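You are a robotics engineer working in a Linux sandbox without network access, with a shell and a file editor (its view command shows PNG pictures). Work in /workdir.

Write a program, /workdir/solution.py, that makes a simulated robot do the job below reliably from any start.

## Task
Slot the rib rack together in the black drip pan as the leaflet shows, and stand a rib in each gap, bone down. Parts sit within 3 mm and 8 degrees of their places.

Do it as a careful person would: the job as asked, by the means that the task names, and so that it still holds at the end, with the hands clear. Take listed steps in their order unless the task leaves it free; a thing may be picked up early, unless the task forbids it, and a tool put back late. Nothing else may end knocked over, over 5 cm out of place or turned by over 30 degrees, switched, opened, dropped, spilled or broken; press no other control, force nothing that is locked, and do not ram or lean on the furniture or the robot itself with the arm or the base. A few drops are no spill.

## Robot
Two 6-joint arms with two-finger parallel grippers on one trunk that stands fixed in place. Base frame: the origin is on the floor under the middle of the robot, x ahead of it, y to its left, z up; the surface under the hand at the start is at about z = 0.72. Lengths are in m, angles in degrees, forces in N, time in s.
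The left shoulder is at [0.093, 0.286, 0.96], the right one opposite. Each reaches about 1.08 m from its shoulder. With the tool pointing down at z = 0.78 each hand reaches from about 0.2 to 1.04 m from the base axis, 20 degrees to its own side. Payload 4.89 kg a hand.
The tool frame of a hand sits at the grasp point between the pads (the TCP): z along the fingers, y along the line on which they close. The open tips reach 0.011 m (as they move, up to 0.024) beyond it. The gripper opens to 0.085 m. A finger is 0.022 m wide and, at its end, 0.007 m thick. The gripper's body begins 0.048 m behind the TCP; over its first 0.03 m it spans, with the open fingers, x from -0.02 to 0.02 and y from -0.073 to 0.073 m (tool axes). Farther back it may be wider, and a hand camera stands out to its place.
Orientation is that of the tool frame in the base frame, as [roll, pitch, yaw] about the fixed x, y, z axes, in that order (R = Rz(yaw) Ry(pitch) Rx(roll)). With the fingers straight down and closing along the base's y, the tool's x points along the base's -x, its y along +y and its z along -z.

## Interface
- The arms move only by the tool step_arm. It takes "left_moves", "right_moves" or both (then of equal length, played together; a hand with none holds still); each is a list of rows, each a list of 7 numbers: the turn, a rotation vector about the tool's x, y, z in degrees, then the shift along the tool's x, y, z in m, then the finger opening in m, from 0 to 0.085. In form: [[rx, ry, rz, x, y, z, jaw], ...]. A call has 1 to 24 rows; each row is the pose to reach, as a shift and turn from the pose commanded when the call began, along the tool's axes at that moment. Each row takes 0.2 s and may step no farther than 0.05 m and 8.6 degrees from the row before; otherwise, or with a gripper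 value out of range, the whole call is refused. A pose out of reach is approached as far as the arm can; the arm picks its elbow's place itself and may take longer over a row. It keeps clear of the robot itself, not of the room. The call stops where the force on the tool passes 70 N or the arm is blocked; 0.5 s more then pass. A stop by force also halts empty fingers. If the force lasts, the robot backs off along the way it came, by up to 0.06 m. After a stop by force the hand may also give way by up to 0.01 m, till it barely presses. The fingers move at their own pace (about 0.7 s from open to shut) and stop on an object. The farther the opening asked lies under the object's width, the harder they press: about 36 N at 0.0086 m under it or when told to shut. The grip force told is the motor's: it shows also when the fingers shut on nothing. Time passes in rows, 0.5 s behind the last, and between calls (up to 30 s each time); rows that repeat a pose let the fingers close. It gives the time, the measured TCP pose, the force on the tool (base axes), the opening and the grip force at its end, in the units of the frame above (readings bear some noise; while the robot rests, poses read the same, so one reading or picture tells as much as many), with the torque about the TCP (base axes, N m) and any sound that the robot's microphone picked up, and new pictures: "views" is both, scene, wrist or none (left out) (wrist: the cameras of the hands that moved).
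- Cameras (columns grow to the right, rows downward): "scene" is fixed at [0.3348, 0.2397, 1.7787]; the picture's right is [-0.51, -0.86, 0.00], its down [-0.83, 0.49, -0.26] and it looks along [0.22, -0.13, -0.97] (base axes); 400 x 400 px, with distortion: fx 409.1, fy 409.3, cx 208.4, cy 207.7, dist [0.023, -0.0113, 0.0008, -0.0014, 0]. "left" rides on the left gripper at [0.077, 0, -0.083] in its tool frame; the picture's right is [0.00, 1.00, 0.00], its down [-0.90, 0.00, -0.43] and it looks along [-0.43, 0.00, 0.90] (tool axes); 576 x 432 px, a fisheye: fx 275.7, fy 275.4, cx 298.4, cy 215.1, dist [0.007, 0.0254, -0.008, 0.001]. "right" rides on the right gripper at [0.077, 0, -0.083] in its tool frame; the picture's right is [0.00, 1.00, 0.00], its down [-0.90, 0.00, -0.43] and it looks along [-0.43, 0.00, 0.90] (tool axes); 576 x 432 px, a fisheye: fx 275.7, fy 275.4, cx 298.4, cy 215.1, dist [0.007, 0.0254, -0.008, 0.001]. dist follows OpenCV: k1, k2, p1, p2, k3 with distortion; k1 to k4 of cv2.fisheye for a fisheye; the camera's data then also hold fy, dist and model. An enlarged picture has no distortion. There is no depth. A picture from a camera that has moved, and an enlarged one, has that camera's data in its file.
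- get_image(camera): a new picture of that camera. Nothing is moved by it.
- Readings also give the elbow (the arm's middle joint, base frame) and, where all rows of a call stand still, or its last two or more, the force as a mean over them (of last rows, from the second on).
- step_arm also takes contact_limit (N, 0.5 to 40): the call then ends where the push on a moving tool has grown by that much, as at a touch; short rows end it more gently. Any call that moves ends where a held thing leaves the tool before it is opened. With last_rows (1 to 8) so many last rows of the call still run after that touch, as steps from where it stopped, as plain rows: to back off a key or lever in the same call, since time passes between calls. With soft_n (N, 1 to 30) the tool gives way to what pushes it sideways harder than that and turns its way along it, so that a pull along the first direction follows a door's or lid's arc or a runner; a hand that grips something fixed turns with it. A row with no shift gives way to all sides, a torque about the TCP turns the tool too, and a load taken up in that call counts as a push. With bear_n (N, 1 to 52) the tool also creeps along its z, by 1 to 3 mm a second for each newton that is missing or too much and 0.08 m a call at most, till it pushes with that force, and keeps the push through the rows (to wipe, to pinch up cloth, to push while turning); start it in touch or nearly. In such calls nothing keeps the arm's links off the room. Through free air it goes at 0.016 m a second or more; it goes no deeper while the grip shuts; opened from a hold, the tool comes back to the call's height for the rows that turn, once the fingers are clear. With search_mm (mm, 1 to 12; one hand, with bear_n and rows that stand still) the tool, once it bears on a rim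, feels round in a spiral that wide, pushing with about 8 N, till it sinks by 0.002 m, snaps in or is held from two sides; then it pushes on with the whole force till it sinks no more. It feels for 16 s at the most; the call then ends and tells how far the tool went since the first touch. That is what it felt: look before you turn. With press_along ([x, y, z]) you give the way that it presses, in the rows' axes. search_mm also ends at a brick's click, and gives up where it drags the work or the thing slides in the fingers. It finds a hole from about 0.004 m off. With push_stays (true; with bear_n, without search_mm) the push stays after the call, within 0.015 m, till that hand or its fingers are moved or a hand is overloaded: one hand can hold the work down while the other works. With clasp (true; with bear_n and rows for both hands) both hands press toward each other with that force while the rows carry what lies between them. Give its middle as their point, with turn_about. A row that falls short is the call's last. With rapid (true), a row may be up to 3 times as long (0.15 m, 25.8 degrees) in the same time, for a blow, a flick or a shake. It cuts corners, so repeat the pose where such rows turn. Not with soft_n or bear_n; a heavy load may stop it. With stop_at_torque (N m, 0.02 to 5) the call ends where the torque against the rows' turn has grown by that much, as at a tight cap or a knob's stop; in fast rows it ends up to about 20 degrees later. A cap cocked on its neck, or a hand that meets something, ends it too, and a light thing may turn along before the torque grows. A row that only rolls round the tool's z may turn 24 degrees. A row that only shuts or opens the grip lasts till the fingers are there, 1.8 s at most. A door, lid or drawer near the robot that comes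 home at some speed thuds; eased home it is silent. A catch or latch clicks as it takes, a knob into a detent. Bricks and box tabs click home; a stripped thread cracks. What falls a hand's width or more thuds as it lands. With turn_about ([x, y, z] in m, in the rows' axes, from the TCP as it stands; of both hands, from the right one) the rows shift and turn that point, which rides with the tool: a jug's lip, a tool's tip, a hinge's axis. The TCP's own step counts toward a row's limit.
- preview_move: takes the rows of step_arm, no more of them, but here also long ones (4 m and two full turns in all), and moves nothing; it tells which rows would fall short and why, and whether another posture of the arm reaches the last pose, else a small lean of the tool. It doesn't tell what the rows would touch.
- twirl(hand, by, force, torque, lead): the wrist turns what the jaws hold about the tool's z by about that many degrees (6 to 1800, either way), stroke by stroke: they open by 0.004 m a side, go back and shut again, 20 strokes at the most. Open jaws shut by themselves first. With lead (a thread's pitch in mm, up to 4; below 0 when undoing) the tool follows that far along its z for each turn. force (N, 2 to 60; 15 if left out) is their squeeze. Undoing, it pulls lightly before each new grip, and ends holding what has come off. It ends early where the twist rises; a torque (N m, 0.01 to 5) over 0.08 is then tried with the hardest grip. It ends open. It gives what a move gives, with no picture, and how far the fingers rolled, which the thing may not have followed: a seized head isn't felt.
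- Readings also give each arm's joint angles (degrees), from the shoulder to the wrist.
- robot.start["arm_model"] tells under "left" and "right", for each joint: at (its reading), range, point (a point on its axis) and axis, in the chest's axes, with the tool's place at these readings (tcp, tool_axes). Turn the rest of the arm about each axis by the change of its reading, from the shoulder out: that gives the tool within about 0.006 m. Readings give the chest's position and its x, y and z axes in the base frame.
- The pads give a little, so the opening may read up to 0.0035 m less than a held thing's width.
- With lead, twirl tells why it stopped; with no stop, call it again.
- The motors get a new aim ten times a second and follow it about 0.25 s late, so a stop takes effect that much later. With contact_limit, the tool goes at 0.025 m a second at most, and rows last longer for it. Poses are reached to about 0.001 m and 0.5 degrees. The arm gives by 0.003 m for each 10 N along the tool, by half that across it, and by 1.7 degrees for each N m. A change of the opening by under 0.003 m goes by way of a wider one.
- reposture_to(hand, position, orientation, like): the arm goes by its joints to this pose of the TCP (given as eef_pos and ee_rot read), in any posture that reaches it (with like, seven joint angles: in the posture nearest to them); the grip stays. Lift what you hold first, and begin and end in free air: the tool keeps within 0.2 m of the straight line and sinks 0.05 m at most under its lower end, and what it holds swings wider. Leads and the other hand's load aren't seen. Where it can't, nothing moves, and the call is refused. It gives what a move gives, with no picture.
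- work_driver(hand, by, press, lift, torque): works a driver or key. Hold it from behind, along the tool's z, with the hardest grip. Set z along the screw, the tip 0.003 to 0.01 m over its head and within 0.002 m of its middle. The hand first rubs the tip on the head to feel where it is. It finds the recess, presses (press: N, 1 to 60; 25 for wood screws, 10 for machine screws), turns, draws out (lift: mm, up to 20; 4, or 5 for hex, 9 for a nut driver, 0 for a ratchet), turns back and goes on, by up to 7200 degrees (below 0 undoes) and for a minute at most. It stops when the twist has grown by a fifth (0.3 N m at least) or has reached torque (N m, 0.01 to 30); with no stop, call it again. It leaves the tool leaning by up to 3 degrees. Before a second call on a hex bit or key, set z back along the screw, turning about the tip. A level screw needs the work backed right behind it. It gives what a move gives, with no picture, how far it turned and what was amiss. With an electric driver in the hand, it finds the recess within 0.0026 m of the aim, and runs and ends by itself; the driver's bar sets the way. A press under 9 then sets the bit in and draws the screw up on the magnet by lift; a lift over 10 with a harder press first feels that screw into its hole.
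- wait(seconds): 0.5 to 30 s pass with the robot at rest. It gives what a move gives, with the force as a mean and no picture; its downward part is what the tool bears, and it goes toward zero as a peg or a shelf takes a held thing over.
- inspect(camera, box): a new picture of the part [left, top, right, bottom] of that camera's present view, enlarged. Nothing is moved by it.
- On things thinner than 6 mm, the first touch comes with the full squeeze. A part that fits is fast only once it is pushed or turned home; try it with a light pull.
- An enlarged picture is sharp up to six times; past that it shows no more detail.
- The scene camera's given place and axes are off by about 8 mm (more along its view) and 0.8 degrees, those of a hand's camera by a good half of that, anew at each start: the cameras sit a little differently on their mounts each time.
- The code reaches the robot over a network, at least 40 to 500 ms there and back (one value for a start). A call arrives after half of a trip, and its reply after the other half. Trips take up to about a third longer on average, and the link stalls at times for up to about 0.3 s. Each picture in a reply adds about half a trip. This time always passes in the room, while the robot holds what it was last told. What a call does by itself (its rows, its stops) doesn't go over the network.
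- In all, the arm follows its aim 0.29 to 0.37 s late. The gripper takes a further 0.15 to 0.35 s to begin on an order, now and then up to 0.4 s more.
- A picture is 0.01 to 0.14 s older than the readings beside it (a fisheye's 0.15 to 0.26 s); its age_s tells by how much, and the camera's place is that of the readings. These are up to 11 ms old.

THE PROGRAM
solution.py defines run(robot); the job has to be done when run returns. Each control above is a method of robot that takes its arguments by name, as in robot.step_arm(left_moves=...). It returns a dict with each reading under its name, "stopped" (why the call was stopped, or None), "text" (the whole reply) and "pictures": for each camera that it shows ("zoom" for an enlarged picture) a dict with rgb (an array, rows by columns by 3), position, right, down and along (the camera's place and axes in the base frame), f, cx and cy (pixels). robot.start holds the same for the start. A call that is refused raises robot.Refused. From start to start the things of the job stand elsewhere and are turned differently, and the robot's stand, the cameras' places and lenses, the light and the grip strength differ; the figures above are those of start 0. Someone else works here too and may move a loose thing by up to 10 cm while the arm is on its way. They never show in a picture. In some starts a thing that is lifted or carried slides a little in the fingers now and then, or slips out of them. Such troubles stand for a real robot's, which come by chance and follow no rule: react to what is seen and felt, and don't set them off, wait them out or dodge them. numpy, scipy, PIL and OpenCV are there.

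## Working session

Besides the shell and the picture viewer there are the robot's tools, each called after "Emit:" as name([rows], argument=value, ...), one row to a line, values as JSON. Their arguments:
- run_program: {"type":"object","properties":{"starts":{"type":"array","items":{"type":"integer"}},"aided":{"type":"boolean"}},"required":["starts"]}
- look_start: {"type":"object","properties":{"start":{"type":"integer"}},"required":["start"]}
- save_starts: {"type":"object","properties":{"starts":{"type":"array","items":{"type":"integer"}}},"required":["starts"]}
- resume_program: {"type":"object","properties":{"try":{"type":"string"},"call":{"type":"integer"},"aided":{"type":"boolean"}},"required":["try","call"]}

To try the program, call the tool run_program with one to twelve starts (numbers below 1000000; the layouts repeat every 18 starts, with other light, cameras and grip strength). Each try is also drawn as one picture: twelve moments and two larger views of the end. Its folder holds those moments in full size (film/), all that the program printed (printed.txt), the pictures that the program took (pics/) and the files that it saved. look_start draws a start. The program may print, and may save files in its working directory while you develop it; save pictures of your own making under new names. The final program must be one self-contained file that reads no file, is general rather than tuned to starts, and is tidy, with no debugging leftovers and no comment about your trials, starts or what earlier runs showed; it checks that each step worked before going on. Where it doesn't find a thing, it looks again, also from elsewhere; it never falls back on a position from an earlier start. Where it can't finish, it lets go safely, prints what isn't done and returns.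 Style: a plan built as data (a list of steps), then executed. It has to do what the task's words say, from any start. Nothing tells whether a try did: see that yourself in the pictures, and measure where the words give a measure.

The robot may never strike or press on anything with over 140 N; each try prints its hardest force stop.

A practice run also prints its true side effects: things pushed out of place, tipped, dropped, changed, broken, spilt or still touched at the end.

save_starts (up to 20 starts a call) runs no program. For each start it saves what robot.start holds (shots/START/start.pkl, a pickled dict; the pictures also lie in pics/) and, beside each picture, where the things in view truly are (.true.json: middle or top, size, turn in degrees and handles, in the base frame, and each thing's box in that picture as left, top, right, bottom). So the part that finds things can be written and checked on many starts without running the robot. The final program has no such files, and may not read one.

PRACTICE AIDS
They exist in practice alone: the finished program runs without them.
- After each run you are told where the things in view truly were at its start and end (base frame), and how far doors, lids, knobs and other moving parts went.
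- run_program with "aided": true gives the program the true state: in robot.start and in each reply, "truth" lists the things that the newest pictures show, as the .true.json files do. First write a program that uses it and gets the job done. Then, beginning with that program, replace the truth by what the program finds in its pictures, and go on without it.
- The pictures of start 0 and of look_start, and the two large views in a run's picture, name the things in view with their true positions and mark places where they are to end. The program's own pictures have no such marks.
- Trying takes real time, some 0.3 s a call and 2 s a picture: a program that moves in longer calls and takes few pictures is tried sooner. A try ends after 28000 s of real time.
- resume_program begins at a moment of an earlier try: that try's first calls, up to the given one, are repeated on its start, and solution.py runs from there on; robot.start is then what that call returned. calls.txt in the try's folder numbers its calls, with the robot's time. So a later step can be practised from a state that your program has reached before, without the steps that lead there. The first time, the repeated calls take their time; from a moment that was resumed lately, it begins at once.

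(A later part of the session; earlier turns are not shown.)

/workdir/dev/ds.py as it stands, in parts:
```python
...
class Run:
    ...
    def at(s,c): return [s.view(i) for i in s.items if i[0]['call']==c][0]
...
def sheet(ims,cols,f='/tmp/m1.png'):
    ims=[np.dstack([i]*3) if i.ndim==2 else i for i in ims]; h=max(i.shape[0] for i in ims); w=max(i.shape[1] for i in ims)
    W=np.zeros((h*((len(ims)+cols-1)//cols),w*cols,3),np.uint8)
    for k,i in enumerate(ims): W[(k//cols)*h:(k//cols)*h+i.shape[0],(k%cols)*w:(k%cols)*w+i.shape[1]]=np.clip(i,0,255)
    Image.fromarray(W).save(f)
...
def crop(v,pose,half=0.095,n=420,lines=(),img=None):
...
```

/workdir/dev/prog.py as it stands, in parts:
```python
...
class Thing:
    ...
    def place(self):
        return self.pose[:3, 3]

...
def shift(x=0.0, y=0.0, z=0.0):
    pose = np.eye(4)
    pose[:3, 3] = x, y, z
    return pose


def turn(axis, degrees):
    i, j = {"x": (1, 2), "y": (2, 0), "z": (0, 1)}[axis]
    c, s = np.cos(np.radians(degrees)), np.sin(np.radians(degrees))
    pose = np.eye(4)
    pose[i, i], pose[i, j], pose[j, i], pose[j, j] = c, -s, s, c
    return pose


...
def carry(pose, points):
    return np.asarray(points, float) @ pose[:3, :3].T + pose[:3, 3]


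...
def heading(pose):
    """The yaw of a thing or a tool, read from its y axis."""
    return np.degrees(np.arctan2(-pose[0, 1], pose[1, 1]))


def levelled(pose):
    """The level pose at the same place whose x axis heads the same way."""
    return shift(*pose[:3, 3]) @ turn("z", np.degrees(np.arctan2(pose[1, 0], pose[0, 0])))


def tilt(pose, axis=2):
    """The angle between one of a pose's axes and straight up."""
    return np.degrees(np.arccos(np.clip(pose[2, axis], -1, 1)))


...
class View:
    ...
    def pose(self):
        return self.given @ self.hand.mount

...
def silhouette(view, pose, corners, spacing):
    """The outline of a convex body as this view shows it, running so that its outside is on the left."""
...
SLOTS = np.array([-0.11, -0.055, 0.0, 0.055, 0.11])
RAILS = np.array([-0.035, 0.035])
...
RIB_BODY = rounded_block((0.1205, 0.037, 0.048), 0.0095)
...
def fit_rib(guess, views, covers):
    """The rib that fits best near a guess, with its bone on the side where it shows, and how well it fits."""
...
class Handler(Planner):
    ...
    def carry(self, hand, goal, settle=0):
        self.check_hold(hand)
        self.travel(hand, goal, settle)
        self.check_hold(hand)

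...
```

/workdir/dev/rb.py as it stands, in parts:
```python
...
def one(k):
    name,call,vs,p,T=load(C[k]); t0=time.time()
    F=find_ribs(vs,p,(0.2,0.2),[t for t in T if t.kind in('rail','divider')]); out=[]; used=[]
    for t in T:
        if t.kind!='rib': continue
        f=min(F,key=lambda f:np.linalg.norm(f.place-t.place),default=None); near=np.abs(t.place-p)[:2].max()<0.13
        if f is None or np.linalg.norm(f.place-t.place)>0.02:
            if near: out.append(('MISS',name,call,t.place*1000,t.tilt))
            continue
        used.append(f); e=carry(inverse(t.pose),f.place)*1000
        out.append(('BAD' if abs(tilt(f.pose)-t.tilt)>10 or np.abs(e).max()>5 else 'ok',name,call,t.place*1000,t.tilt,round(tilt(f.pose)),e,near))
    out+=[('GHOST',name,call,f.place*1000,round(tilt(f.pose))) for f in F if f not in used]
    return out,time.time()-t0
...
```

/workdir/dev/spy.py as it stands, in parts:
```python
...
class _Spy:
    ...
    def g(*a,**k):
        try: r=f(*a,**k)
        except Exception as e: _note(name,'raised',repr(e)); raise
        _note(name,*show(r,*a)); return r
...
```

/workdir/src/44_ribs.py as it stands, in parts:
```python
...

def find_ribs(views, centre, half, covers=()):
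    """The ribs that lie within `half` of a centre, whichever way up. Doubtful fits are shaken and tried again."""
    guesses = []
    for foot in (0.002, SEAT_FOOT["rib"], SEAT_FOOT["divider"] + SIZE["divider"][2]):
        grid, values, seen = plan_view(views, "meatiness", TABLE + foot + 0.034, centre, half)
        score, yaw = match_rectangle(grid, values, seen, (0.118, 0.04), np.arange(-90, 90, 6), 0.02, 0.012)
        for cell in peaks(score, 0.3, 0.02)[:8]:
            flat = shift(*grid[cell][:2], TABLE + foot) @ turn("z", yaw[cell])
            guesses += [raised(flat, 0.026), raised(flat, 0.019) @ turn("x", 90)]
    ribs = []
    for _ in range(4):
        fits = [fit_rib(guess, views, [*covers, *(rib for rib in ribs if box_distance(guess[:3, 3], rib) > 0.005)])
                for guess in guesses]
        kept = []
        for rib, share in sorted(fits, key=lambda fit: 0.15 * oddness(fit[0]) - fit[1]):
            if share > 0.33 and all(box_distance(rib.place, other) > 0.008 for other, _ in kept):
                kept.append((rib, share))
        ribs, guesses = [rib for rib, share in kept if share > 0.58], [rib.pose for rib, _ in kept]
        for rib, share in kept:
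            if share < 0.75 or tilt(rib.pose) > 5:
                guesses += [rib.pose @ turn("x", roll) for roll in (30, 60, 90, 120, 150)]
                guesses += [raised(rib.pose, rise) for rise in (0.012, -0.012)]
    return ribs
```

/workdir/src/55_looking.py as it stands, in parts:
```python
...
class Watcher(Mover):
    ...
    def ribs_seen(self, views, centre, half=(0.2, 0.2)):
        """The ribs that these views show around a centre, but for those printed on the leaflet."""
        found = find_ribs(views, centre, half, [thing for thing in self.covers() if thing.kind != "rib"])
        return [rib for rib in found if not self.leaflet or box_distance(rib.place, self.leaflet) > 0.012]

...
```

View /workdir/runs/024_start153/film.png

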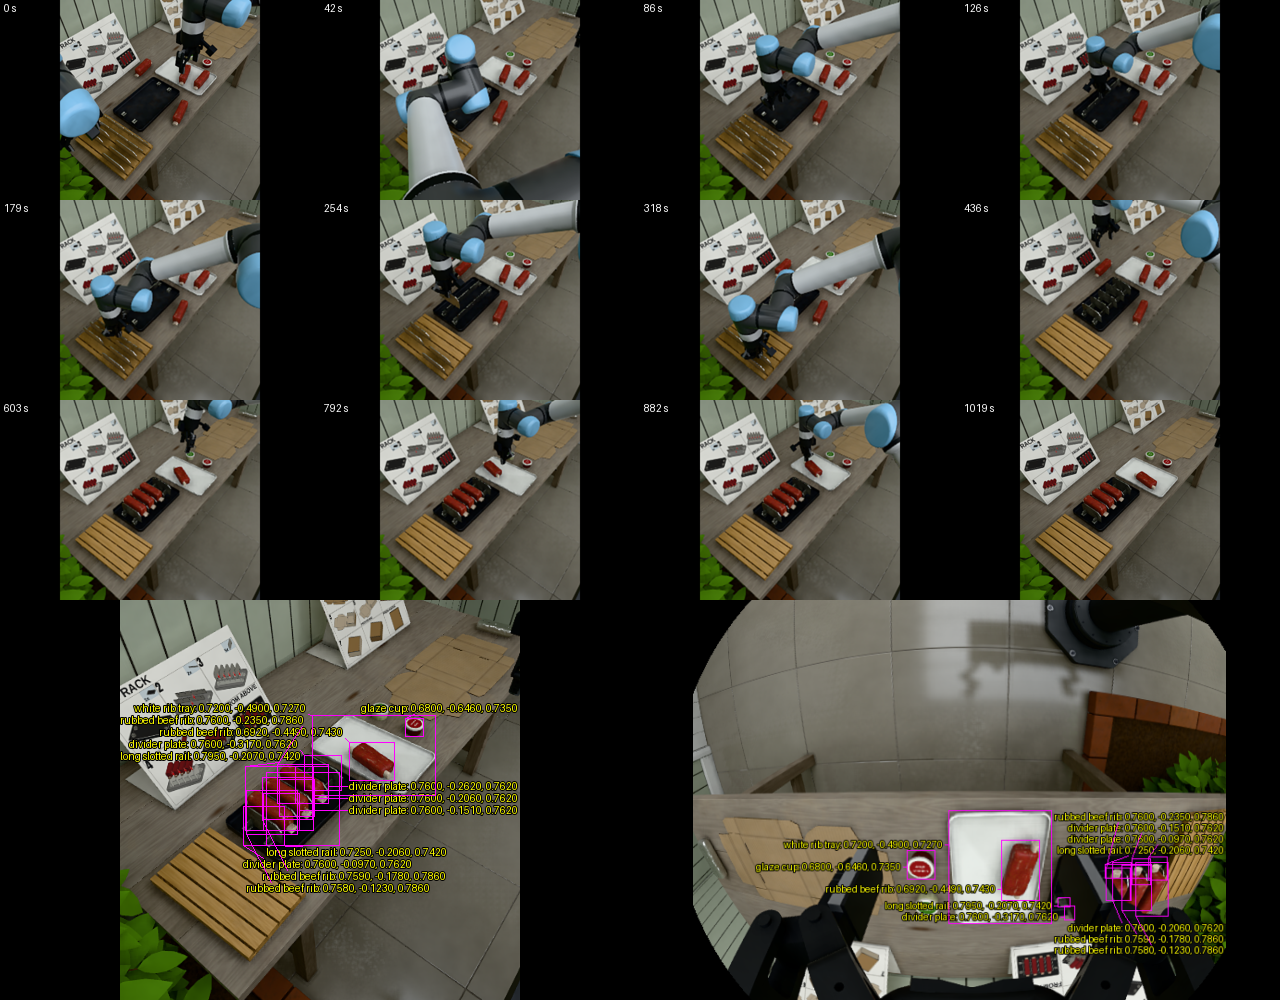

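```bash
cd /workdir; python3 - <<'E'
def sub(f,a,b,n=1):
    s=open('src/'+f).read(); assert s.count(a)==n,(f,a,s.count(a)); open('src/'+f,'w').write(s.replace(a,b))
sub('44_ribs.py','''def find_ribs(views, centre, half, covers=()):
    """The ribs that lie within `half` of a centre, whichever way up. Doubtful fits are shaken and tried again."""
    guesses = []
''','''def find_ribs(views, centre, half, covers, known):
    """The ribs that lie within `half` of a centre, whichever way up. Doubtful fits are shaken and tried again."""
    ribs = [rib for rib in known if (np.abs(rib.place - centre)[:2] < half).all()]
    guesses = [rib.pose for rib in ribs]
''')
sub('44_ribs.py','''    ribs = []
    for _ in range(4):''','''    for _ in range(4):''')
sub('55_looking.py','''if thing.kind != "rib"])
        return [rib''','''if thing.kind != "rib"], self.ribs)
        return [rib''')
E
cd dev; python3 - <<'E'
s=open('rb.py').read()
s=s.replace("[t for t in T if t.kind in('rail','divider')]); out","[t for t in T if t.kind in('rail','divider')],[t for t in T if t.kind=='rib' and abs(t.place[2]-0.786)<0.002 and t.tilt<3]); out")
open('rb.py','w').write(s)
E
export OMP_NUM_THREADS=1 OPENBLAS_NUM_THREADS=1; time python3 rb.py '024_*' | awk '!($2=="024_start148" && $3>480)'
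```

```text
MISS 024_start148 296 [759. -84. 786.] 0
MISS 024_start148 296 [753. -75. 831.] 90
MISS 024_start148 306 [759. -84. 786.] 0
MISS 024_start148 329 [759. -84. 786.] 0
MISS 024_start148 339 [759. -84. 786.] 0
MISS 024_start148 339 [753. -75. 831.] 90
MISS 024_start148 339 [760. -27. 786.] 0
MISS 024_start148 349 [761.  28. 786.] 0
MISS 024_start148 355 [759. -84. 786.] 0
MISS 024_start148 361 [759. -84. 786.] 0
MISS 024_start148 361 [753. -75. 831.] 90
BAD 024_start148 361 [760. -27. 786.] 0 0 [-1.27  2.56  5.38] True
MISS 024_start148 379 [759. -84. 786.] 0
MISS 024_start148 379 [753. -75. 831.] 90
MISS 024_start148 393 [759. -84. 786.] 0
MISS 024_start148 393 [753. -75. 831.] 90
MISS 024_start148 393 [760. -27. 786.] 0
MISS 024_start148 413 [759. -84. 786.] 0
MISS 024_start148 413 [753. -75. 831.] 90
BAD 024_start148 413 [760. -27. 786.] 0 0 [-1.45  2.62  5.42] True
MISS 024_start148 419 [759. -84. 786.] 0
MISS 024_start148 419 [753. -75. 831.] 90
MISS 024_start148 441 [759. -84. 786.] 0
MISS 024_start148 441 [753. -75. 831.] 90
MISS 024_start148 451 [759. -84. 786.] 0
BAD 024_start148 451 [753. -75. 831.] 90 56 [-2.97  0.73  5.7 ] True
MISS 024_start148 463 [759. -84. 786.] 0
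MISS 024_start148 463 [753. -75. 831.] 90
MISS 024_start148 463 [760. -27. 786.] 0
MISS 024_start148 473 [759. -84. 786.] 0
BAD 024_start155 374 [ 760. -136.  786.] 0 11 [-1.94  0.37  9.29] True
BAD 024_start155 374 [759. -79. 786.] 0 90 [1.07 4.54 3.64] True
BAD 024_start168 380 [762.  22. 786.] 0 8 [-1.92 -0.45  6.2 ] True
BAD 024_start173 325 [760. -77. 786.] 0 90 [2.07 4.71 0.46] True
128 cases 231 ok; rms [0.99 0.99 1.31] max [3.09 4.04 4.84] mean z -0.19180493278774613 t 2.4393188655376434
real	2m42.890s
user	5m14.889s
sys	0m1.494s
```

```bash
cd /workdir/dev; export OMP_NUM_THREADS=1 OPENBLAS_NUM_THREADS=1; cat > t.py <<'E'
from ds import *
r=Run('024_start148'); V=[r.at(c) for c in (296,298,300)]
pan=Thing('pan',shift(0.76,-0.056,0.732))
plates=[Thing('divider',pan.pose@shift(0,y,0.03)) for y in SLOTS]+[Thing('rail',pan.pose@shift(x,0,0.01)@turn('z',90)) for x in RAILS]
known=[Thing('rib',shift(0.76,y,0.786)) for y in (0.028,-0.027,-0.084)]
T=shift(0.753,-0.075,0.831)@turn('z',-8)@turn('x',-90)
ims=[crop(v,shift(0.76,-0.05,0.8),0.12,420,[(carry(T,silhouette(v,T,RIB_BODY,0.003)[0]),(0,255,0))]) for v in V]
r2=Run('024_start173'); ims+=[crop(r2.at(c),shift(0.76,-0.09,0.78),0.12,420) for c in (325,327,329)]
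sheet(ims,3)
print(fit_rib(T,V,plates+known))
o=prog.fit_rib
def f(g,*a):
    r=o(g,*a)
    if abs(g[1,3]+0.07)<0.04: print(g[:3,3]*1000,round(tilt(g)),round(heading(levelled(g))),'->',r[0].place*1000,round(tilt(r[0].pose)),round(heading(levelled(r[0].pose))),round(r[1],2))
    return r
prog.fit_rib=f
print([x.place*1000 for x in find_ribs(V,np.array([0.73,-0.047,0.895]),(0.2,0.2),plates,known)])
E
python3 t.py | head -50
```

```text
(Thing(kind='rib', pose=array([[ 0.98,  0.  , -0.18,  0.75],
       [-0.18,  0.  , -0.98, -0.07],
       [ 0.  ,  1.  ,  0.  ,  0.83],
       [ 0.  ,  0.  ,  0.  ,  1.  ]]), fumbles=0), np.float64(0.8875))
[760. -84. 786.] 0 0 -> [758.27 -82.54 806.21] 0 0 0.31
[730. -59. 748.] 0 -90 -> [730. -59. 748.] 0 -90 0.0
[730. -59. 741.] 90 -90 -> [730. -59. 741.] 90 -90 0.0
[806. -63. 786.] 0 -90 -> [804.7  -56.95 787.17] 0 -92 0.0
[806. -63. 779.] 90 -90 -> [809.3  -61.09 777.17] 90 -90 0.0
[722. -63. 786.] 0 -90 -> [721.93 -65.08 789.36] 10 -87 0.0
[722. -63. 779.] 90 -90 -> [726.46 -45.17 792.58] 85 -93 0.0
[758. -91. 786.] 0 -12 -> [759.63 -90.35 791.18] 0 -9 0.32
[758. -91. 779.] 90 -12 -> [760.98 -88.   785.17] 97 -11 0.34
[798. -95. 786.] 0 -6 -> [798.23 -95.73 789.59] 0 -7 0.25
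[798. -95. 779.] 90 -6 -> [788.21 -91.34 788.41] 90 -7 0.26
[766. -83. 820.] 0 -6 -> [752.47 -81.14 824.19] 0 -7 0.69
[766. -83. 813.] 90 -6 -> [755.   -76.12 829.36] 90 -7 0.62
[742. -51. 820.] 0 36 -> [736.27 -46.03 819.77] 0 41 0.0
[742. -51. 813.] 90 36 -> [737.16 -50.24 815.16] 90 44 0.0
[714. -55. 820.] 0 -90 -> [724.11 -49.21 809.74] 0 -93 0.0
[714. -55. 813.] 90 -90 -> [728.61 -49.4  814.4 ] 90 -94 0.0
[752.47 -81.14 824.19] 0 -7 -> [754.58 -81.62 823.65] 0 -7 0.52
[760.98 -88.   785.17] 97 -11 -> [739.96 -75.34 801.17] 96 1 0.0
[752.47 -81.14 824.19] 30 -7 -> [753.6  -78.51 826.2 ] 21 -7 0.47
[752.47 -81.14 824.19] 60 -7 -> [754.26 -77.08 827.99] 79 -5 0.51
[752.47 -81.14 824.19] 90 -7 -> [754.98 -76.07 829.44] 90 -8 0.6
[752.47 -81.14 824.19] 120 -7 -> [754.93 -77.25 823.04] 100 -5 0.51
[752.47 -81.14 824.19] 150 -7 -> [747.19 -78.66 832.43] 153 -4 0.36
[752.47 -81.14 836.19] 0 -7 -> [754.42 -81.44 823.84] 0 -7 0.52
[752.47 -81.14 812.19] 0 -7 -> [755.02 -82.   823.31] 0 -7 0.48
[760.98 -88.   785.17] 127 -11 -> [751.4  -76.16 784.84] 53 -1 0.0
[760.98 -88.   785.17] 156 -11 -> [756.07 -80.23 783.79] 23 -2 0.0
[760.98 -88.   785.17] 170 -11 -> [760.84 -83.71 782.81] 0 -1 0.0
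[760.98 -88.   785.17] 142 -11 -> [759.63 -77.16 784.27] 40 -2 0.0
[760.98 -88.   785.17] 113 -11 -> [758.11 -76.37 786.33] 68 -1 0.0
[760.98 -88.   797.17] 97 -11 -> [759.51 -84.92 795.77] 98 -8 0.3
[760.98 -88.   773.17] 97 -11 -> [764.22 -84.7  773.97] 83 -7 0.0
[754.98 -76.07 829.44] 90 -8 -> [754.93 -76.06 829.5 ] 90 -8 0.6
[754.98 -76.07 829.44] 120 -8 -> [754.82 -75.87 829.85] 90 -8 0.61
[754.98 -76.07 829.44] 150 -8 -> [743.68 -74.41 840.68] 141 -7 0.46
[754.98 -76.07 829.44] 180 -8 -> [752.36 -81.64 823.66] 0 -7 0.45
[754.98 -76.07 829.44] 150 -8 -> [757.42 -75.33 833.36] 45 -7 0.52
[754.98 -76.07 829.44] 120 -8 -> [753.18 -75.47 831.18] 63 -6 0.55
[754.98 -76.07 841.44] 90 -8 -> [754.85 -75.92 829.67] 90 -8 0.61
[754.98 -76.07 817.44] 90 -8 -> [754.95 -76.05 829.47] 90 -8 0.6
[754.85 -75.92 829.67] 90 -8 -> [754.94 -76.05 829.51] 90 -8 0.59
[754.85 -75.92 829.67] 120 -8 -> [754.51 -74.86 833.28] 109 -7 0.64
[754.85 -75.92 829.67] 150 -8 -> [743.32 -74.2  841.05] 140 -7 0.46
[754.85 -75.92 829.67] 180 -8 -> [752.17 -81.06 824.11] 0 -7 0.45
[754.85 -75.92 829.67] 150 -8 -> [755.71 -75.15 833.67] 46 -7 0.52
```

View /tmp/m1.png

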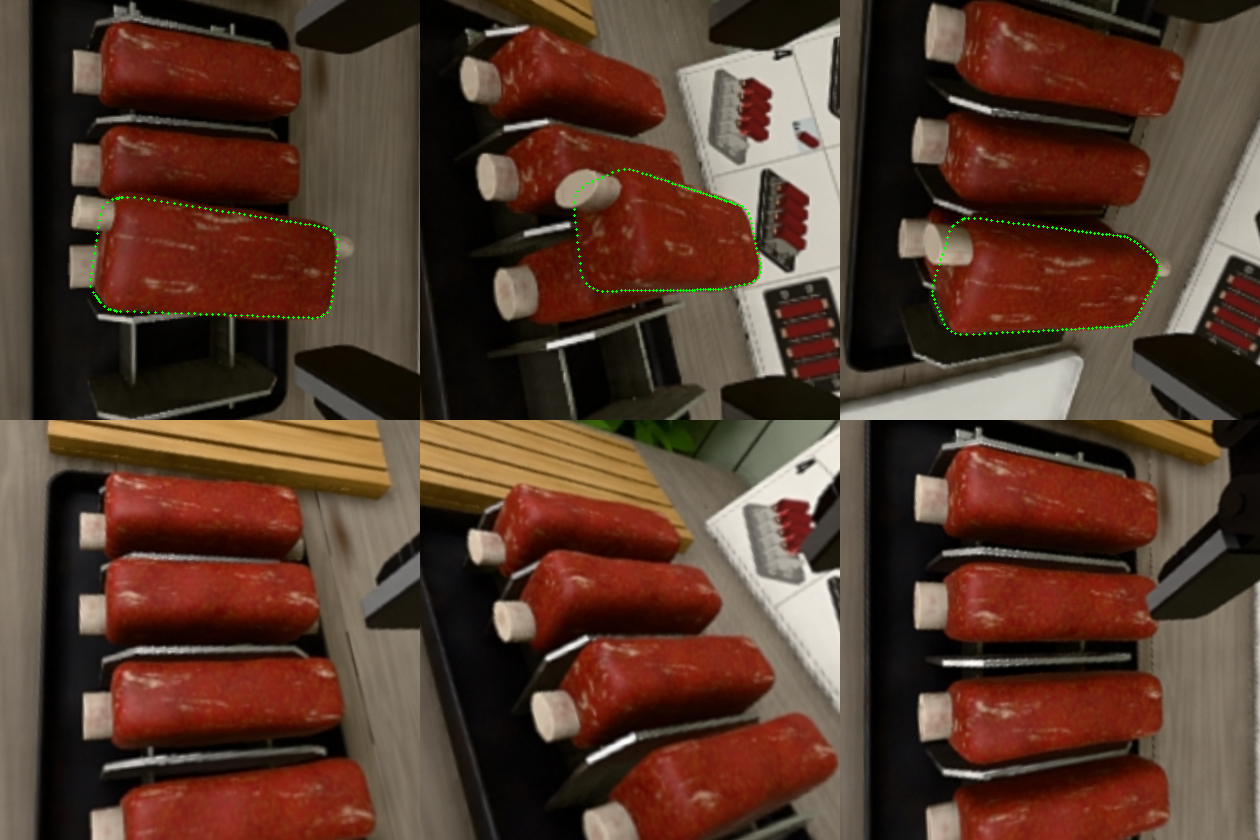

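```bash
cd /workdir; wc -l src/*.py; cat src/00_head.py src/10_geometry.py src/20_camera.py
```

```text
   67 src/00_head.py
  112 src/10_geometry.py
  128 src/20_camera.py
  148 src/30_arm.py
   70 src/40_calibration.py
  144 src/41_fitting.py
   56 src/42_pan.py
   90 src/43_plates.py
   94 src/44_ribs.py
  169 src/45_fallen.py
  108 src/50_moves.py
  181 src/55_looking.py
  186 src/57_grips.py
  196 src/60_handling.py
  205 src/65_job.py
   37 src/70_plan.py
 1991 total
"""Slots the rib rack together in the drip pan and stands a rib in each gap.

The job is the list PLAN at the end of this file. Everything is found with the two hand cameras,
which are first calibrated against the still scene. A pose is a 4 x 4 matrix in the base frame;
a thing's own frame sits at its middle, with x along its length and z up.
"""
from contextlib import suppress
from dataclasses import dataclass
from functools import cache, cached_property
from itertools import combinations, product

import cv2
import numpy as np
from scipy.optimize import least_squares
from scipy.spatial.transform import Rotation

TABLE = 0.72
UP = np.array([0.0, 0.0, 1.0])

# Length, thickness and height of the things.
SIZE = {
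    "pan": (0.19, 0.31, 0.024),
    "stand": (0.29, 0.174, 0.021),
    "rail": (0.27, 0.003, 0.036),
    "divider": (0.12, 0.003, 0.064),
    "rib": (0.144, 0.038, 0.052),
    "bone": (0.012, 0.026, 0.018),
    "leaflet": (0.44, 0.08, 0.28),
    "floor": (0.19, 0.31, 0.004),
    "long rim": (0.01, 0.31, 0.024),
    "short rim": (0.19, 0.01, 0.024),
    "clip": (0.016, 0.022, 0.02),
    "rack": (0.13, 0.29, 0.2),
    "gripper": (0.04, 0.146, 0.174),
}
LEAFLET_LEAN = 20
ROUNDING = {"rib": 0.009}
CHAMFER = {"rail": 0.0, "divider": 0.016}
# Height of a part's foot over the table where it belongs, its way down from where it may first touch,
# and from where it has least play.
SEAT_FOOT = {"rail": 0.004, "divider": 0.010, "rib": 0.040}
ENTRY = {"rail": 0.018, "divider": 0.030, "rib": 0.034}
NARROWS = {"rail": 0.018, "divider": 0.014, "rib": 0.0}
GROOVES = (-0.07, -0.035, 0.0, 0.035, 0.07)
GROOVE_FOOT = 0.008


class Trouble(Exception):
    """A step cannot be finished."""


@dataclass(eq=False)
class Thing:
    kind: str
    pose: np.ndarray
    fumbles: int = 0

    @property
    def size(self):
        return np.array(SIZE[self.kind])

    @property
    def place(self):
        return self.pose[:3, 3]

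    def at(self, pose):
        return Thing(self.kind, pose)
# ---------------------------------------------------------------- geometry

def shift(x=0.0, y=0.0, z=0.0):
    pose = np.eye(4)
    pose[:3, 3] = x, y, z
    return pose


def turn(axis, degrees):
    i, j = {"x": (1, 2), "y": (2, 0), "z": (0, 1)}[axis]
    c, s = np.cos(np.radians(degrees)), np.sin(np.radians(degrees))
    pose = np.eye(4)
    pose[i, i], pose[i, j], pose[j, i], pose[j, j] = c, -s, s, c
    return pose


def twist(vector):
    """The pose made of a shift (m) and a rotation vector (radians)."""
    pose = shift(*vector[:3])
    pose[:3, :3] = Rotation.from_rotvec(vector[3:]).as_matrix()
    return pose


def untwist(pose):
    return np.r_[pose[:3, 3], Rotation.from_matrix(pose[:3, :3]).as_rotvec()]


def inverse(pose):
    return np.linalg.inv(pose)


def carry(pose, points):
    return np.asarray(points, float) @ pose[:3, :3].T + pose[:3, 3]


def unit(vectors):
    return vectors / np.maximum(np.linalg.norm(vectors, axis=-1, keepdims=True), 1e-12)


def raised(pose, height):
    return shift(z=height) @ pose


def moved(pose, way):
    return shift(*way) @ pose


def sweep(pose, way):
    """Poses close together on a straight way."""
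    return [moved(pose, share * way) for share in np.linspace(0, 1, int(np.linalg.norm(way) / 0.003) + 2)]


def heading(pose):
    """The yaw of a thing or a tool, read from its y axis."""
    return np.degrees(np.arctan2(-pose[0, 1], pose[1, 1]))


def levelled(pose):
    """The level pose at the same place whose x axis heads the same way."""
    return shift(*pose[:3, 3]) @ turn("z", np.degrees(np.arctan2(pose[1, 0], pose[0, 0])))


def tilt(pose, axis=2):
    """The angle between one of a pose's axes and straight up."""
    return np.degrees(np.arccos(np.clip(pose[2, axis], -1, 1)))


def apart(a, b):
    """Distance and angle between two poses."""
    change = untwist(inverse(a) @ b)
    return np.linalg.norm(change[:3]), np.degrees(np.linalg.norm(change[3:]))


def downward(yaw=0.0, pitch=0.0, roll=0.0):
    """A tool that points down; pitch leans its tips toward +x, roll toward +y."""
    return turn("z", yaw) @ turn("x", roll) @ turn("y", 180 - pitch)


def between(a, b, share):
    """A pose on the way from a to b; the yaw never passes through the robot's own direction."""
    yaw_a, yaw_b = heading(a), heading(b)
    lean_a, lean_b = (turn("z", -yaw_a) @ a)[:3, :3], (turn("z", -yaw_b) @ b)[:3, :3]
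    change = Rotation.from_matrix(lean_a.T @ lean_b).as_rotvec()
    pose = shift(*(a[:3, 3] + share * (b[:3, 3] - a[:3, 3])))
    pose[:3, :3] = (turn("z", yaw_a + share * (yaw_b - yaw_a))[:3, :3] @ lean_a
                    @ Rotation.from_rotvec(share * change).as_matrix())
    return pose


def nearest_on(path, pose):
    """The pose on a path that lies nearest to this one."""
    stops = [between(a, b, share) for a, b in zip(path, path[1:]) for share in np.linspace(0, 1, 13)]
    return min(stops, key=lambda stop: np.linalg.norm(stop[:3, 3] - pose[:3, 3]))


def box_distance(points, thing):
    """Signed distance of points from a thing's bounding box."""
    radius = ROUNDING.get(thing.kind, 0.0)
    beyond = np.abs(carry(inverse(thing.pose), points)) - thing.size / 2 + radius
    return np.linalg.norm(np.maximum(beyond, 0), axis=-1) + np.minimum(beyond.max(axis=-1), 0) - radius


def half_height(thing):
    return np.abs(thing.pose[2, :3]) @ thing.size / 2


def lattice(*ranges):
    return np.array(list(product(*ranges)), float)


def body_points(thing):
    return carry(thing.pose, thing.size * lattice(np.linspace(-0.5, 0.5, 41), (-0.4, 0.4), np.linspace(-0.45, 0.45, 9)))
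# ---------------------------------------------------------------- pictures

def pixel_values(image, pixels):
    flat = np.clip(pixels, -9, 9999).astype(np.float32).reshape(-1, 2)
    padded = np.resize(flat, (len(flat) // 1024 + 1, 1024, 2))
    values = cv2.remap(image, padded, None, cv2.INTER_LINEAR).reshape(-1, *image.shape[2:])
    return values[:len(flat)].reshape(pixels.shape[:-1] + image.shape[2:])


def ramp(values, low, high):
    return np.clip((values - low) / (high - low), 0, 1)


class View:
    """A hand camera's picture, placed with that hand's present calibration."""

    def __init__(self, hand, picture, tool, opening):
        self.hand, self.tool, self.opening = hand, tool, opening
        self.rgb = np.asarray(picture["rgb"], np.uint8)
        self.focal = np.array([picture["f"], picture.get("fy", picture["f"])])
        self.centre = np.array([picture["cx"], picture["cy"]])
        self.fisheye = picture["dist"] if picture.get("model") == "fisheye" else None
        given = shift(*picture["position"])
        given[:3, :3] = Rotation.from_matrix(
            np.column_stack([picture["right"], picture["down"], picture["along"]])).as_matrix()
        self.given = given

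    @property
    def pose(self):
        return self.given @ self.hand.mount

    @property
    def eye(self):
        return self.pose[:3, 3]

    def spread(self, angle):
        k, square = self.fisheye, angle * angle
        return angle * (1 + square * (k[0] + square * (k[1] + square * (k[2] + square * k[3]))))

    def project(self, points):
        local = carry(inverse(self.pose), points)
        side, depth = local[..., :2], local[..., 2:]
        if self.fisheye is None:
            return self.centre + self.focal * side / np.maximum(depth, 1e-6)
        radius = np.maximum(np.linalg.norm(side, axis=-1, keepdims=True), 1e-9)
        angle = np.minimum(np.arctan2(radius, depth), 1.6)
        return self.centre + self.focal * side / radius * self.spread(angle)

    @cached_property
    def open_area(self):
        """1 where the picture shows the room, 0 on the gripper and outside the lens's circle."""
        mask = np.zeros(self.rgb.shape[:2], np.uint8)
        if self.fisheye is None:
            mask[:] = 1
        else:
            cv2.circle(mask, tuple(int(c) for c in self.centre), int(1.1 * self.focal[0]), 1, -1)
        for piece in gripper_pieces(self.opening):
            corners = cv2.convexHull(self.project(carry(self.tool, piece)).astype(np.float32))
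            cv2.fillConvexPoly(mask, np.clip(corners, -4000, 4000).astype(np.int32), 0)
        mask[:1], mask[-1:], mask[:, :1], mask[:, -1:] = 0, 0, 0, 0
        return cv2.erode(mask, np.ones((7, 7), np.uint8)).astype(np.float32)

    @cached_property
    def colour(self):
        return cv2.GaussianBlur(self.rgb.astype(np.float32), (0, 0), 0.7)

    @cached_property
    def lightness(self):
        """Brightness, with 1 for the usual brightness of the room."""
        grey = self.colour.max(axis=2)
        return grey / float(np.percentile(grey[self.open_area > 0], 65))

    @cached_property
    def redness(self):
        red, green, blue = np.moveaxis(self.colour, 2, 0)
        return (red - np.maximum(green, blue)) / (red + 12)

    @cached_property
    def meatiness(self):
        return ramp(self.redness, 0.32, 0.48)

    @cached_property
    def darkness(self):
        return 1 - ramp(self.lightness, 0.38, 0.6)

    @cached_property
    def woodiness(self):
        red, green, blue = np.moveaxis(self.colour, 2, 0)
        yellow = (np.minimum(red, green) - blue) / (green + 12)
        return ramp(yellow, 0.16, 0.4) * ramp(self.redness, 0.02, 0.1) * (1 - ramp(self.redness, 0.38, 0.48))

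    @cached_property
    def sheen(self):
        """High on bare metal that mirrors the sky, lower on wood, leaves and the pan."""
        return np.log(self.colour[..., 2] + 10) - 0.6 * np.log(self.colour[..., 0] + 10)

    @cached_property
    def shade(self):
        """Colour on a scale on which an edge shows as well in the shade as in the light."""
        return np.log(self.colour + 25)

    @cached_property
    def slopes(self):
        """The products of the picture's slopes to the right and downward."""
        right, down = (cv2.Sobel(self.shade, -1, k, 1 - k, scale=0.125) for k in (1, 0))
        products = np.dstack([(right * right).sum(2), (right * down).sum(2), (down * down).sum(2)])
        return cv2.GaussianBlur(products, (0, 0), 0.8)

    def edges(self, points, directions):
        """How clearly the picture shows an edge through each point along its direction, and if the point is in view."""
        pixels = self.project(points)
        x, y = np.moveaxis(unit(self.project(points + 0.001 * directions) - pixels), -1, 0)
        xx, xy, yy = np.moveaxis(pixel_values(self.slopes, pixels), -1, 0)
        along = xx * x * x + 2 * xy * x * y + yy * y * y
        return np.tanh(np.sqrt(np.maximum(xx + yy - 6 * along, 0)) / 0.07), pixel_values(self.open_area, pixels)

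    def sample(self, image, points):
        """The values of an image of this view at places in the room."""
        return pixel_values(image, self.project(points))

    def bearings(self, pixels):
        """Unit rays of a fisheye's pixels, in the camera's own axes."""
        side = (pixels - self.centre) / self.focal
        radius = np.maximum(np.linalg.norm(side, axis=-1, keepdims=True), 1e-9)
        angle = radius.copy()
        for _ in range(12):
            angle += radius - self.spread(angle)
        return np.concatenate([side / radius * np.sin(angle), np.cos(angle)], axis=-1)
```

```bash
cd /workdir; cat src/44_ribs.py src/45_fallen.py
```

```text
# ---------------------------------------------------------------- the ribs

def rounded_block(size, radius):
    """Points on a block with round edges and corners."""
    ball = unit(lattice(*[(0, 0.42, 1)] * 3)[1:])
    corner = np.array(size) / 2 - radius + radius * ball
    return np.vstack([corner * signs for signs in lattice(*[(1, -1)] * 3)])


RIB_BODY = rounded_block((0.1205, 0.037, 0.048), 0.0095)
BONE_ENDS = [shift(end, 0, -0.014) for end in (0.066, -0.066)]
# The heights over the table on which a rib may rest: table or tray, the stand, the rails.
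FLOORS = np.array([0.001, SIZE["stand"][2], SEAT_FOOT["rib"]])


def refine_rib(rib, views, covers=(), freedom=LEVEL, reaches=(0.008, 0.004, 0.002, 0.0012)):
    def response(view, rows, scale):
        red = pixel_values(view.redness, rows)
        change = np.linalg.norm(step_across(pixel_values(view.colour, rows)), axis=-1)
        inside, outside = np.roll(red, 5, axis=1), np.roll(red, -5, axis=1)
        return change / 40 * ramp(inside, 0.3, 0.5) * ramp(inside - outside, 0.03, 0.25)

    def lines(view, pose):
        points, directions = silhouette(view, pose, RIB_BODY, 0.003)
        world = carry(pose, points)
        # Meat shows no edge against meat, so another rib spoils the outline from behind as well.
        shown = ~(hidden(view, world, [Thing("bone", pose @ end) for end in BONE_ENDS])
                  | hidden(view, 2 * world - view.eye, [other for other in covers if other.kind == "rib"]))
        return points[shown], directions[shown]

    return fit_outline(rib, views, lines, response, freedom, reaches, covers)


def bone_evidence(pose, views):
    """How much more meat the end faces show over their middle than under it: over 0 if the bone is at -z."""
    total, weights = 0.0, 0.3
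    for view, end in product(views, (1, -1)):
        facing = unit(carry(inverse(pose), view.eye) - (0.06 * end, 0, 0))[0] * end
        over, under = (carry(pose, lattice([0.06 * end], (-0.006, 0, 0.006), [z])) for z in (0.013, -0.013))
        weight = ramp(facing, 0.25, 0.6) * view.sample(view.open_area, np.vstack([over, under])).min()
        total += weight * (view.sample(view.meatiness, over).mean() - view.sample(view.meatiness, under).mean())
        weights += weight
    return total / weights


def come_to_rest(pose):
    """A rib's pose, made level if it is nearly so."""
    level = levelled(pose)
    square = min((level @ turn("x", roll) for roll in (0, 90, 180, 270)), key=lambda other: apart(other, pose)[1])
    return square if apart(square, pose)[1] < 7 else pose


def oddness(rib):
    """0 for a rib that stands on a surface; more for one that hovers, lies on its side or leans."""
    hover = np.abs(rib.place[2] - half_height(rib) - TABLE - FLOORS).min()
    leans = np.abs(rib.pose[2, 1:3]).max() < 0.999
    return 0.7 * ramp(hover, 0.003, 0.008) + 0.3 * (tilt(rib.pose) > 45) + 0.6 * leans


def fit_rib(guess, views, covers):
    """The rib that fits best near a guess, with its bone on the side where it shows, and how well it fits."""
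    near = best_views(views, guess[:3, 3], 6)
    if len(near) < 2:
        return Thing("rib", guess), 0.0
    pose, share, count = refine_rib(Thing("rib", guess), near, covers, FREE, (0.012, 0.007, 0.004, 0.002))
    rib, bone = Thing("rib", come_to_rest(pose)), bone_evidence(pose, near)
    if bone < (-0.15 if tilt(pose) < 45 else 0):
        rib.pose = rib.pose @ turn("x", 180)
    return rib, share * (count > 60)


def find_ribs(views, centre, half, covers, known):
    """The ribs that lie within `half` of a centre, whichever way up. Doubtful fits are shaken and tried again."""
    ribs = [rib for rib in known if (np.abs(rib.place - centre)[:2] < half).all()]
    guesses = [rib.pose for rib in ribs]
    for foot in (0.002, SEAT_FOOT["rib"], SEAT_FOOT["divider"] + SIZE["divider"][2]):
        grid, values, seen = plan_view(views, "meatiness", TABLE + foot + 0.034, centre, half)
        score, yaw = match_rectangle(grid, values, seen, (0.118, 0.04), np.arange(-90, 90, 6), 0.02, 0.012)
        for cell in peaks(score, 0.3, 0.02)[:8]:
            flat = shift(*grid[cell][:2], TABLE + foot) @ turn("z", yaw[cell])
            guesses += [raised(flat, 0.026), raised(flat, 0.019) @ turn("x", 90)]
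    for _ in range(4):
        fits = [fit_rib(guess, views, [*covers, *(rib for rib in ribs if box_distance(guess[:3, 3], rib) > 0.005)])
                for guess in guesses]
        kept = []
        for rib, share in sorted(fits, key=lambda fit: 0.15 * oddness(fit[0]) - fit[1]):
            if share > 0.33 and all(box_distance(rib.place, other) > 0.008 for other, _ in kept):
                kept.append((rib, share))
        ribs, guesses = [rib for rib, share in kept if share > 0.58], [rib.pose for rib, _ in kept]
        for rib, share in kept:
            if share < 0.75 or tilt(rib.pose) > 5:
                guesses += [rib.pose @ turn("x", roll) for roll in (30, 60, 90, 120, 150)]
                guesses += [raised(rib.pose, rise) for rise in (0.012, -0.012)]
    return ribs
# ---------------------------------------------------------------- plates that have fallen

def plate_corners(kind):
    half, _, top = np.array(SIZE[kind]) / 2
    cut = CHAMFER[kind]
    one_end = np.array([(half, 0, -top), (half, 0, top - cut - 1e-4), (half - cut, 0, top)])
    return np.vstack([one_end, one_end[::-1] * [-1, 1, 1]])


@cache
def plate_lines(kind, spacing):
    """Points and directions on a plate's long sides, its ends and its slots, and last on its bare face."""
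    ring, (length, _, height) = plate_corners(kind), SIZE[kind]
    slots, mouth = (SLOTS, height / 2) if kind == "rail" else (RAILS, -height / 2)
    walls = [lattice(np.r_[slots - 0.002, slots + 0.002], [0], [mouth - np.sign(mouth) * depth]) for depth in (0.004, 0.012)]
    face = lattice(length * np.linspace(-0.36, 0.36, 8), [0], mouth * np.linspace(-0.7, 0.1, 4))
    sides = [along_lines(ring[[k]], ring[[(k + 1) % 6]], spacing * length / 0.09) for k in (2, 5)]
    ends = [along_lines(ring[k:k + 2], ring[k + 1:k + 3], spacing * height / 0.06) for k in (0, 3)]
    return [*sides, *ends, along_lines(*walls, spacing), (face, np.resize(np.eye(3)[[0, 2, 0]], face.shape))]


def placed(lines, poses):
    """A model's points and directions in the room, for each of its poses."""
    turned = poses[:, :3, :3].transpose(0, 2, 1)
    return lines[0] @ turned + poses[:, None, :3, 3], lines[1] @ turned


def edge_share(points, directions, views, covers=()):
    """For each row of points, how much of it lies on edges in the pictures."""
    total, count = 0.4, 1.0
    for view in views:
        strength, weight = view.edges(points, directions)
        weight = weight * ~hidden(view, points.reshape(-1, 3), covers).reshape(weight.shape)
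        total, count = total + (strength * weight).mean(axis=-1), count + weight.mean(axis=-1)
    return total / count


def outline_scores(kind, poses, views, covers=(), spacing=0.009):
    """For each pose of a plate, how well all parts of its outline lie on edges while none crosses its face."""
    *parts, face = (edge_share(*placed(lines, poses), views, covers) for lines in plate_lines(kind, spacing))
    return np.prod(parts, axis=0) ** (1 / len(parts)) - 0.5 * face


def straight_edges(view, centre, half):
    """The long straight edges of a picture, each as two points on a level plane."""
    cell = 0.0008
    xs, ys = (c + np.arange(-half, half, cell) for c in centre[:2])
    grid = np.stack([*np.meshgrid(xs, ys), np.full((len(ys), len(xs)), TABLE + 0.05)], axis=-1)
    ends = [np.zeros((0, 2, 2))]
    for channel in np.moveaxis(view.sample(view.shade, grid), 2, 0)[::2]:
        found = cv2.createLineSegmentDetector(scale=0.6).detect(np.uint8(np.clip(105 * channel - 337, 0, 255)))[0]
        ends += [] if found is None else [found.reshape(-1, 2, 2)]
    ends = grid[0, 0] + cell * np.pad(np.vstack(ends), [(0, 0), (0, 0), (0, 1)])
    long = np.linalg.norm(ends[:, 1] - ends[:, 0], axis=1) > 0.035
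    return ends[long & (view.sample(view.open_area, ends.mean(axis=1)) > 0.5)]


def level_lines(views, centre, half):
    """The nearly level lines in the room on which edges of several pictures agree, the clearest first."""
    edges = [straight_edges(view, centre, half) for view in views]
    found, sources = [np.zeros((0, 2, 3))], []
    for i, j in combinations(range(len(views)), 2):
        eye, rays, theirs = views[i].eye, edges[i] - views[i].eye, edges[j] - views[j].eye
        normals = unit(np.cross(theirs[:, 0], theirs[:, 1]))
        with np.errstate(all="ignore"):
            depths = (normals @ (views[j].eye - eye))[:, None, None] / np.einsum("nk,mek->nme", normals, rays)
            lines = eye + rays * depths[..., None]
            likely = ((np.abs(lines[..., 2] - TABLE - 0.055) < 0.06).all(axis=-1)
                      & (np.abs(unit(lines[..., 1, :] - lines[..., 0, :])[..., 2]) < 0.35)
                      & (np.linalg.norm(lines.mean(axis=2) - edges[j].mean(axis=1)[:, None], axis=-1) < 0.09))
        found.append(lines[likely])
        sources += [{(j, n), (i, m)} for n, m in np.argwhere(likely)]
    lines = np.vstack(found)
    spans = lines[:, 1:] - lines[:, :1]
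    scores = edge_share(lines[:, :1] + np.linspace(0, 1, 10)[:, None] * spans, unit(spans), views)
    scores -= 0.3 * np.abs(unit(spans)[:, 0, 2])
    kept, used = np.zeros((0, 2, 3)), set()
    for k in np.argsort(-scores)[:(scores > 0.4).sum()]:
        if not used & sources[k]:
            used |= sources[k]
            aside = np.linalg.norm(np.cross(lines[k] - kept[:, :1], unit(kept[:, 1:] - kept[:, :1])), axis=-1)
            if not ((aside.max(axis=1) < 0.003) & (np.linalg.norm((lines[k] - kept).mean(axis=1), axis=1) < 0.03)).any():
                kept = np.vstack([kept, lines[None, k]])
    return kept[:200]


def refine_fallen(plate, views, covers, freedom):
    """Fits a plate to its whole outline. Returns its pose and how well that outline shows."""
    body = np.vstack([plate_corners(plate.kind) + (0, side, 0) for side in (-0.0012, 0.0012)])

    def response(view, rows, scale):
        return np.linalg.norm(step_across(pixel_values(view.shade, rows)), axis=-1) / 0.3

    pose = fit_outline(plate, views, lambda view, pose: silhouette(view, pose, body, 0.003), response, freedom,
                       (0.004, 0.0025, 0.0015), covers)[0]
    return pose, outline_scores(plate.kind, pose[None], views, covers, 0.004)[0]


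def refit_plate(plate, views, covers, freedom=LEVEL):
    """Fits a plate by what shows best of it: the upper edge if it stands, else its outline."""
    return refine_plate(plate, views) if tilt(plate.pose) < 15 else refine_fallen(plate, views, covers, freedom)


def lay_flat(plate, views, covers):
    """The plate, made flat across if it is nearly so: pictures tell little of so narrow a thing's lean."""
    if abs(tilt(plate.pose) - 90) > 8:
        return plate
    flat = plate.at(plate.pose @ turn("x", np.degrees(np.arctan(plate.pose[2, 2] / plate.pose[2, 1]))))
    return plate.at(refine_fallen(flat, views, covers, np.multiply(FREE, (1, 1, 1, 0, 1, 1)))[0])


def bedded(plate, things):
    """A flat plate, lowered onto what bears it if it seems to hover just over that."""
    points = carry(plate.pose, plate.size * lattice(np.linspace(-0.36, 0.36, 15), [0], (-0.3, 0, 0.3)))
    gap = min(points[:, 2].min() - TABLE, *(box_distance(points, thing).min() for thing in things)) - plate.size[1] / 2
    return plate.at(raised(plate.pose, -gap)) if abs(tilt(plate.pose) - 90) < 8 and 0 < gap < 0.003 else plate


def plates_along(kind, line, views):
    """The likeliest poses of a plate that has a long side on this line, with rough scores."""
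    length, _, height = SIZE[kind]
    way, play = unit(line[1] - line[0]), max(length - np.linalg.norm(line[1] - line[0]), 0) / 2 + 0.006
    axis = (shift(*line.mean(axis=0)) @ turn("z", np.degrees(np.arctan2(way[1], way[0])))
            @ turn("y", -np.degrees(np.arcsin(way[2]))))
    slides = np.array([shift(along) for along in np.arange(-play, play, 0.002)])
    guesses = []
    for side in (1, -1):
        poses = np.array([axis @ turn("x", roll) @ shift(z=-side * height / 2) for roll in range(-112, 113, 4)])
        poses = poses[(poses[:, 2, 3] - np.abs(poses[:, 2, 2]) * height / 2 > TABLE - 0.004) & (poses[:, 2, 2] < 0.96)]
        if len(poses):
            far_side = edge_share(*placed(plate_lines(kind, 0.012)[side > 0], poses), views)
            for pose in poses[np.argsort(-far_side)[:3]]:
                scores = outline_scores(kind, pose @ slides, views, spacing=0.014)
                guesses.append((scores.max(), pose @ slides[scores.argmax()]))
    if line[:, 2].min() > TABLE + height:
        rounds = (((1, 0.003, 5), (2, 0.006, 5), (5, 0.02, 3)), ((0, play, len(slides)),),
                  ((1, 0.001, 3), (2, 0.003, 5), (4, 0.03, 3), (5, 0.01, 3)))
        pose, score = search_pose(axis @ shift(z=-height / 2),
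                                  lambda poses: edge_scores(kind, poses, views, spacing=0.005), rounds)
        guesses.append((score - 0.28, pose))
    return guesses


def same_place(a, b):
    along, across, over = np.abs(carry(inverse(a), b[:3, 3]))
    return along < 0.015 and across < 0.005 and over < 0.008 and a[:3, 2] @ b[:3, 2] > 0.95


def overlaps(plate, others):
    """Whether a good part of a plate lies where other plates are."""
    return sum((box_distance(body_points(plate), other) < 0.003).mean() for other in others) > 0.6


def find_fallen(kind, views, centre, covers):
    """The plate that shows most clearly near a centre apart from the known things, whichever way it lies, or None."""
    plates = [thing for thing in covers if thing.kind in CHAMFER]
    guesses = [guess for line in level_lines(views, centre, 0.18)
               if all(box_distance(line, plate).max() > 0.003 for plate in plates)
               for guess in plates_along(kind, line, views)]
    best, least, tried = None, 0.45, []
    for _, guess in sorted(guesses, key=lambda guess: -guess[0]):
        if len(tried) < 20 and not any(same_place(guess, other) for other in tried):
            tried.append(guess)
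            pose, score = refit_plate(Thing(kind, guess), views, covers, FREE)
            # An upper edge alone is more easily mistaken than a whole outline.
            score -= 0.28 * (tilt(guess) < 15)
            if score > least and not overlaps(Thing(kind, pose), plates):
                best, least = Thing(kind, pose), score
    return best and lay_flat(best, views, covers)
```

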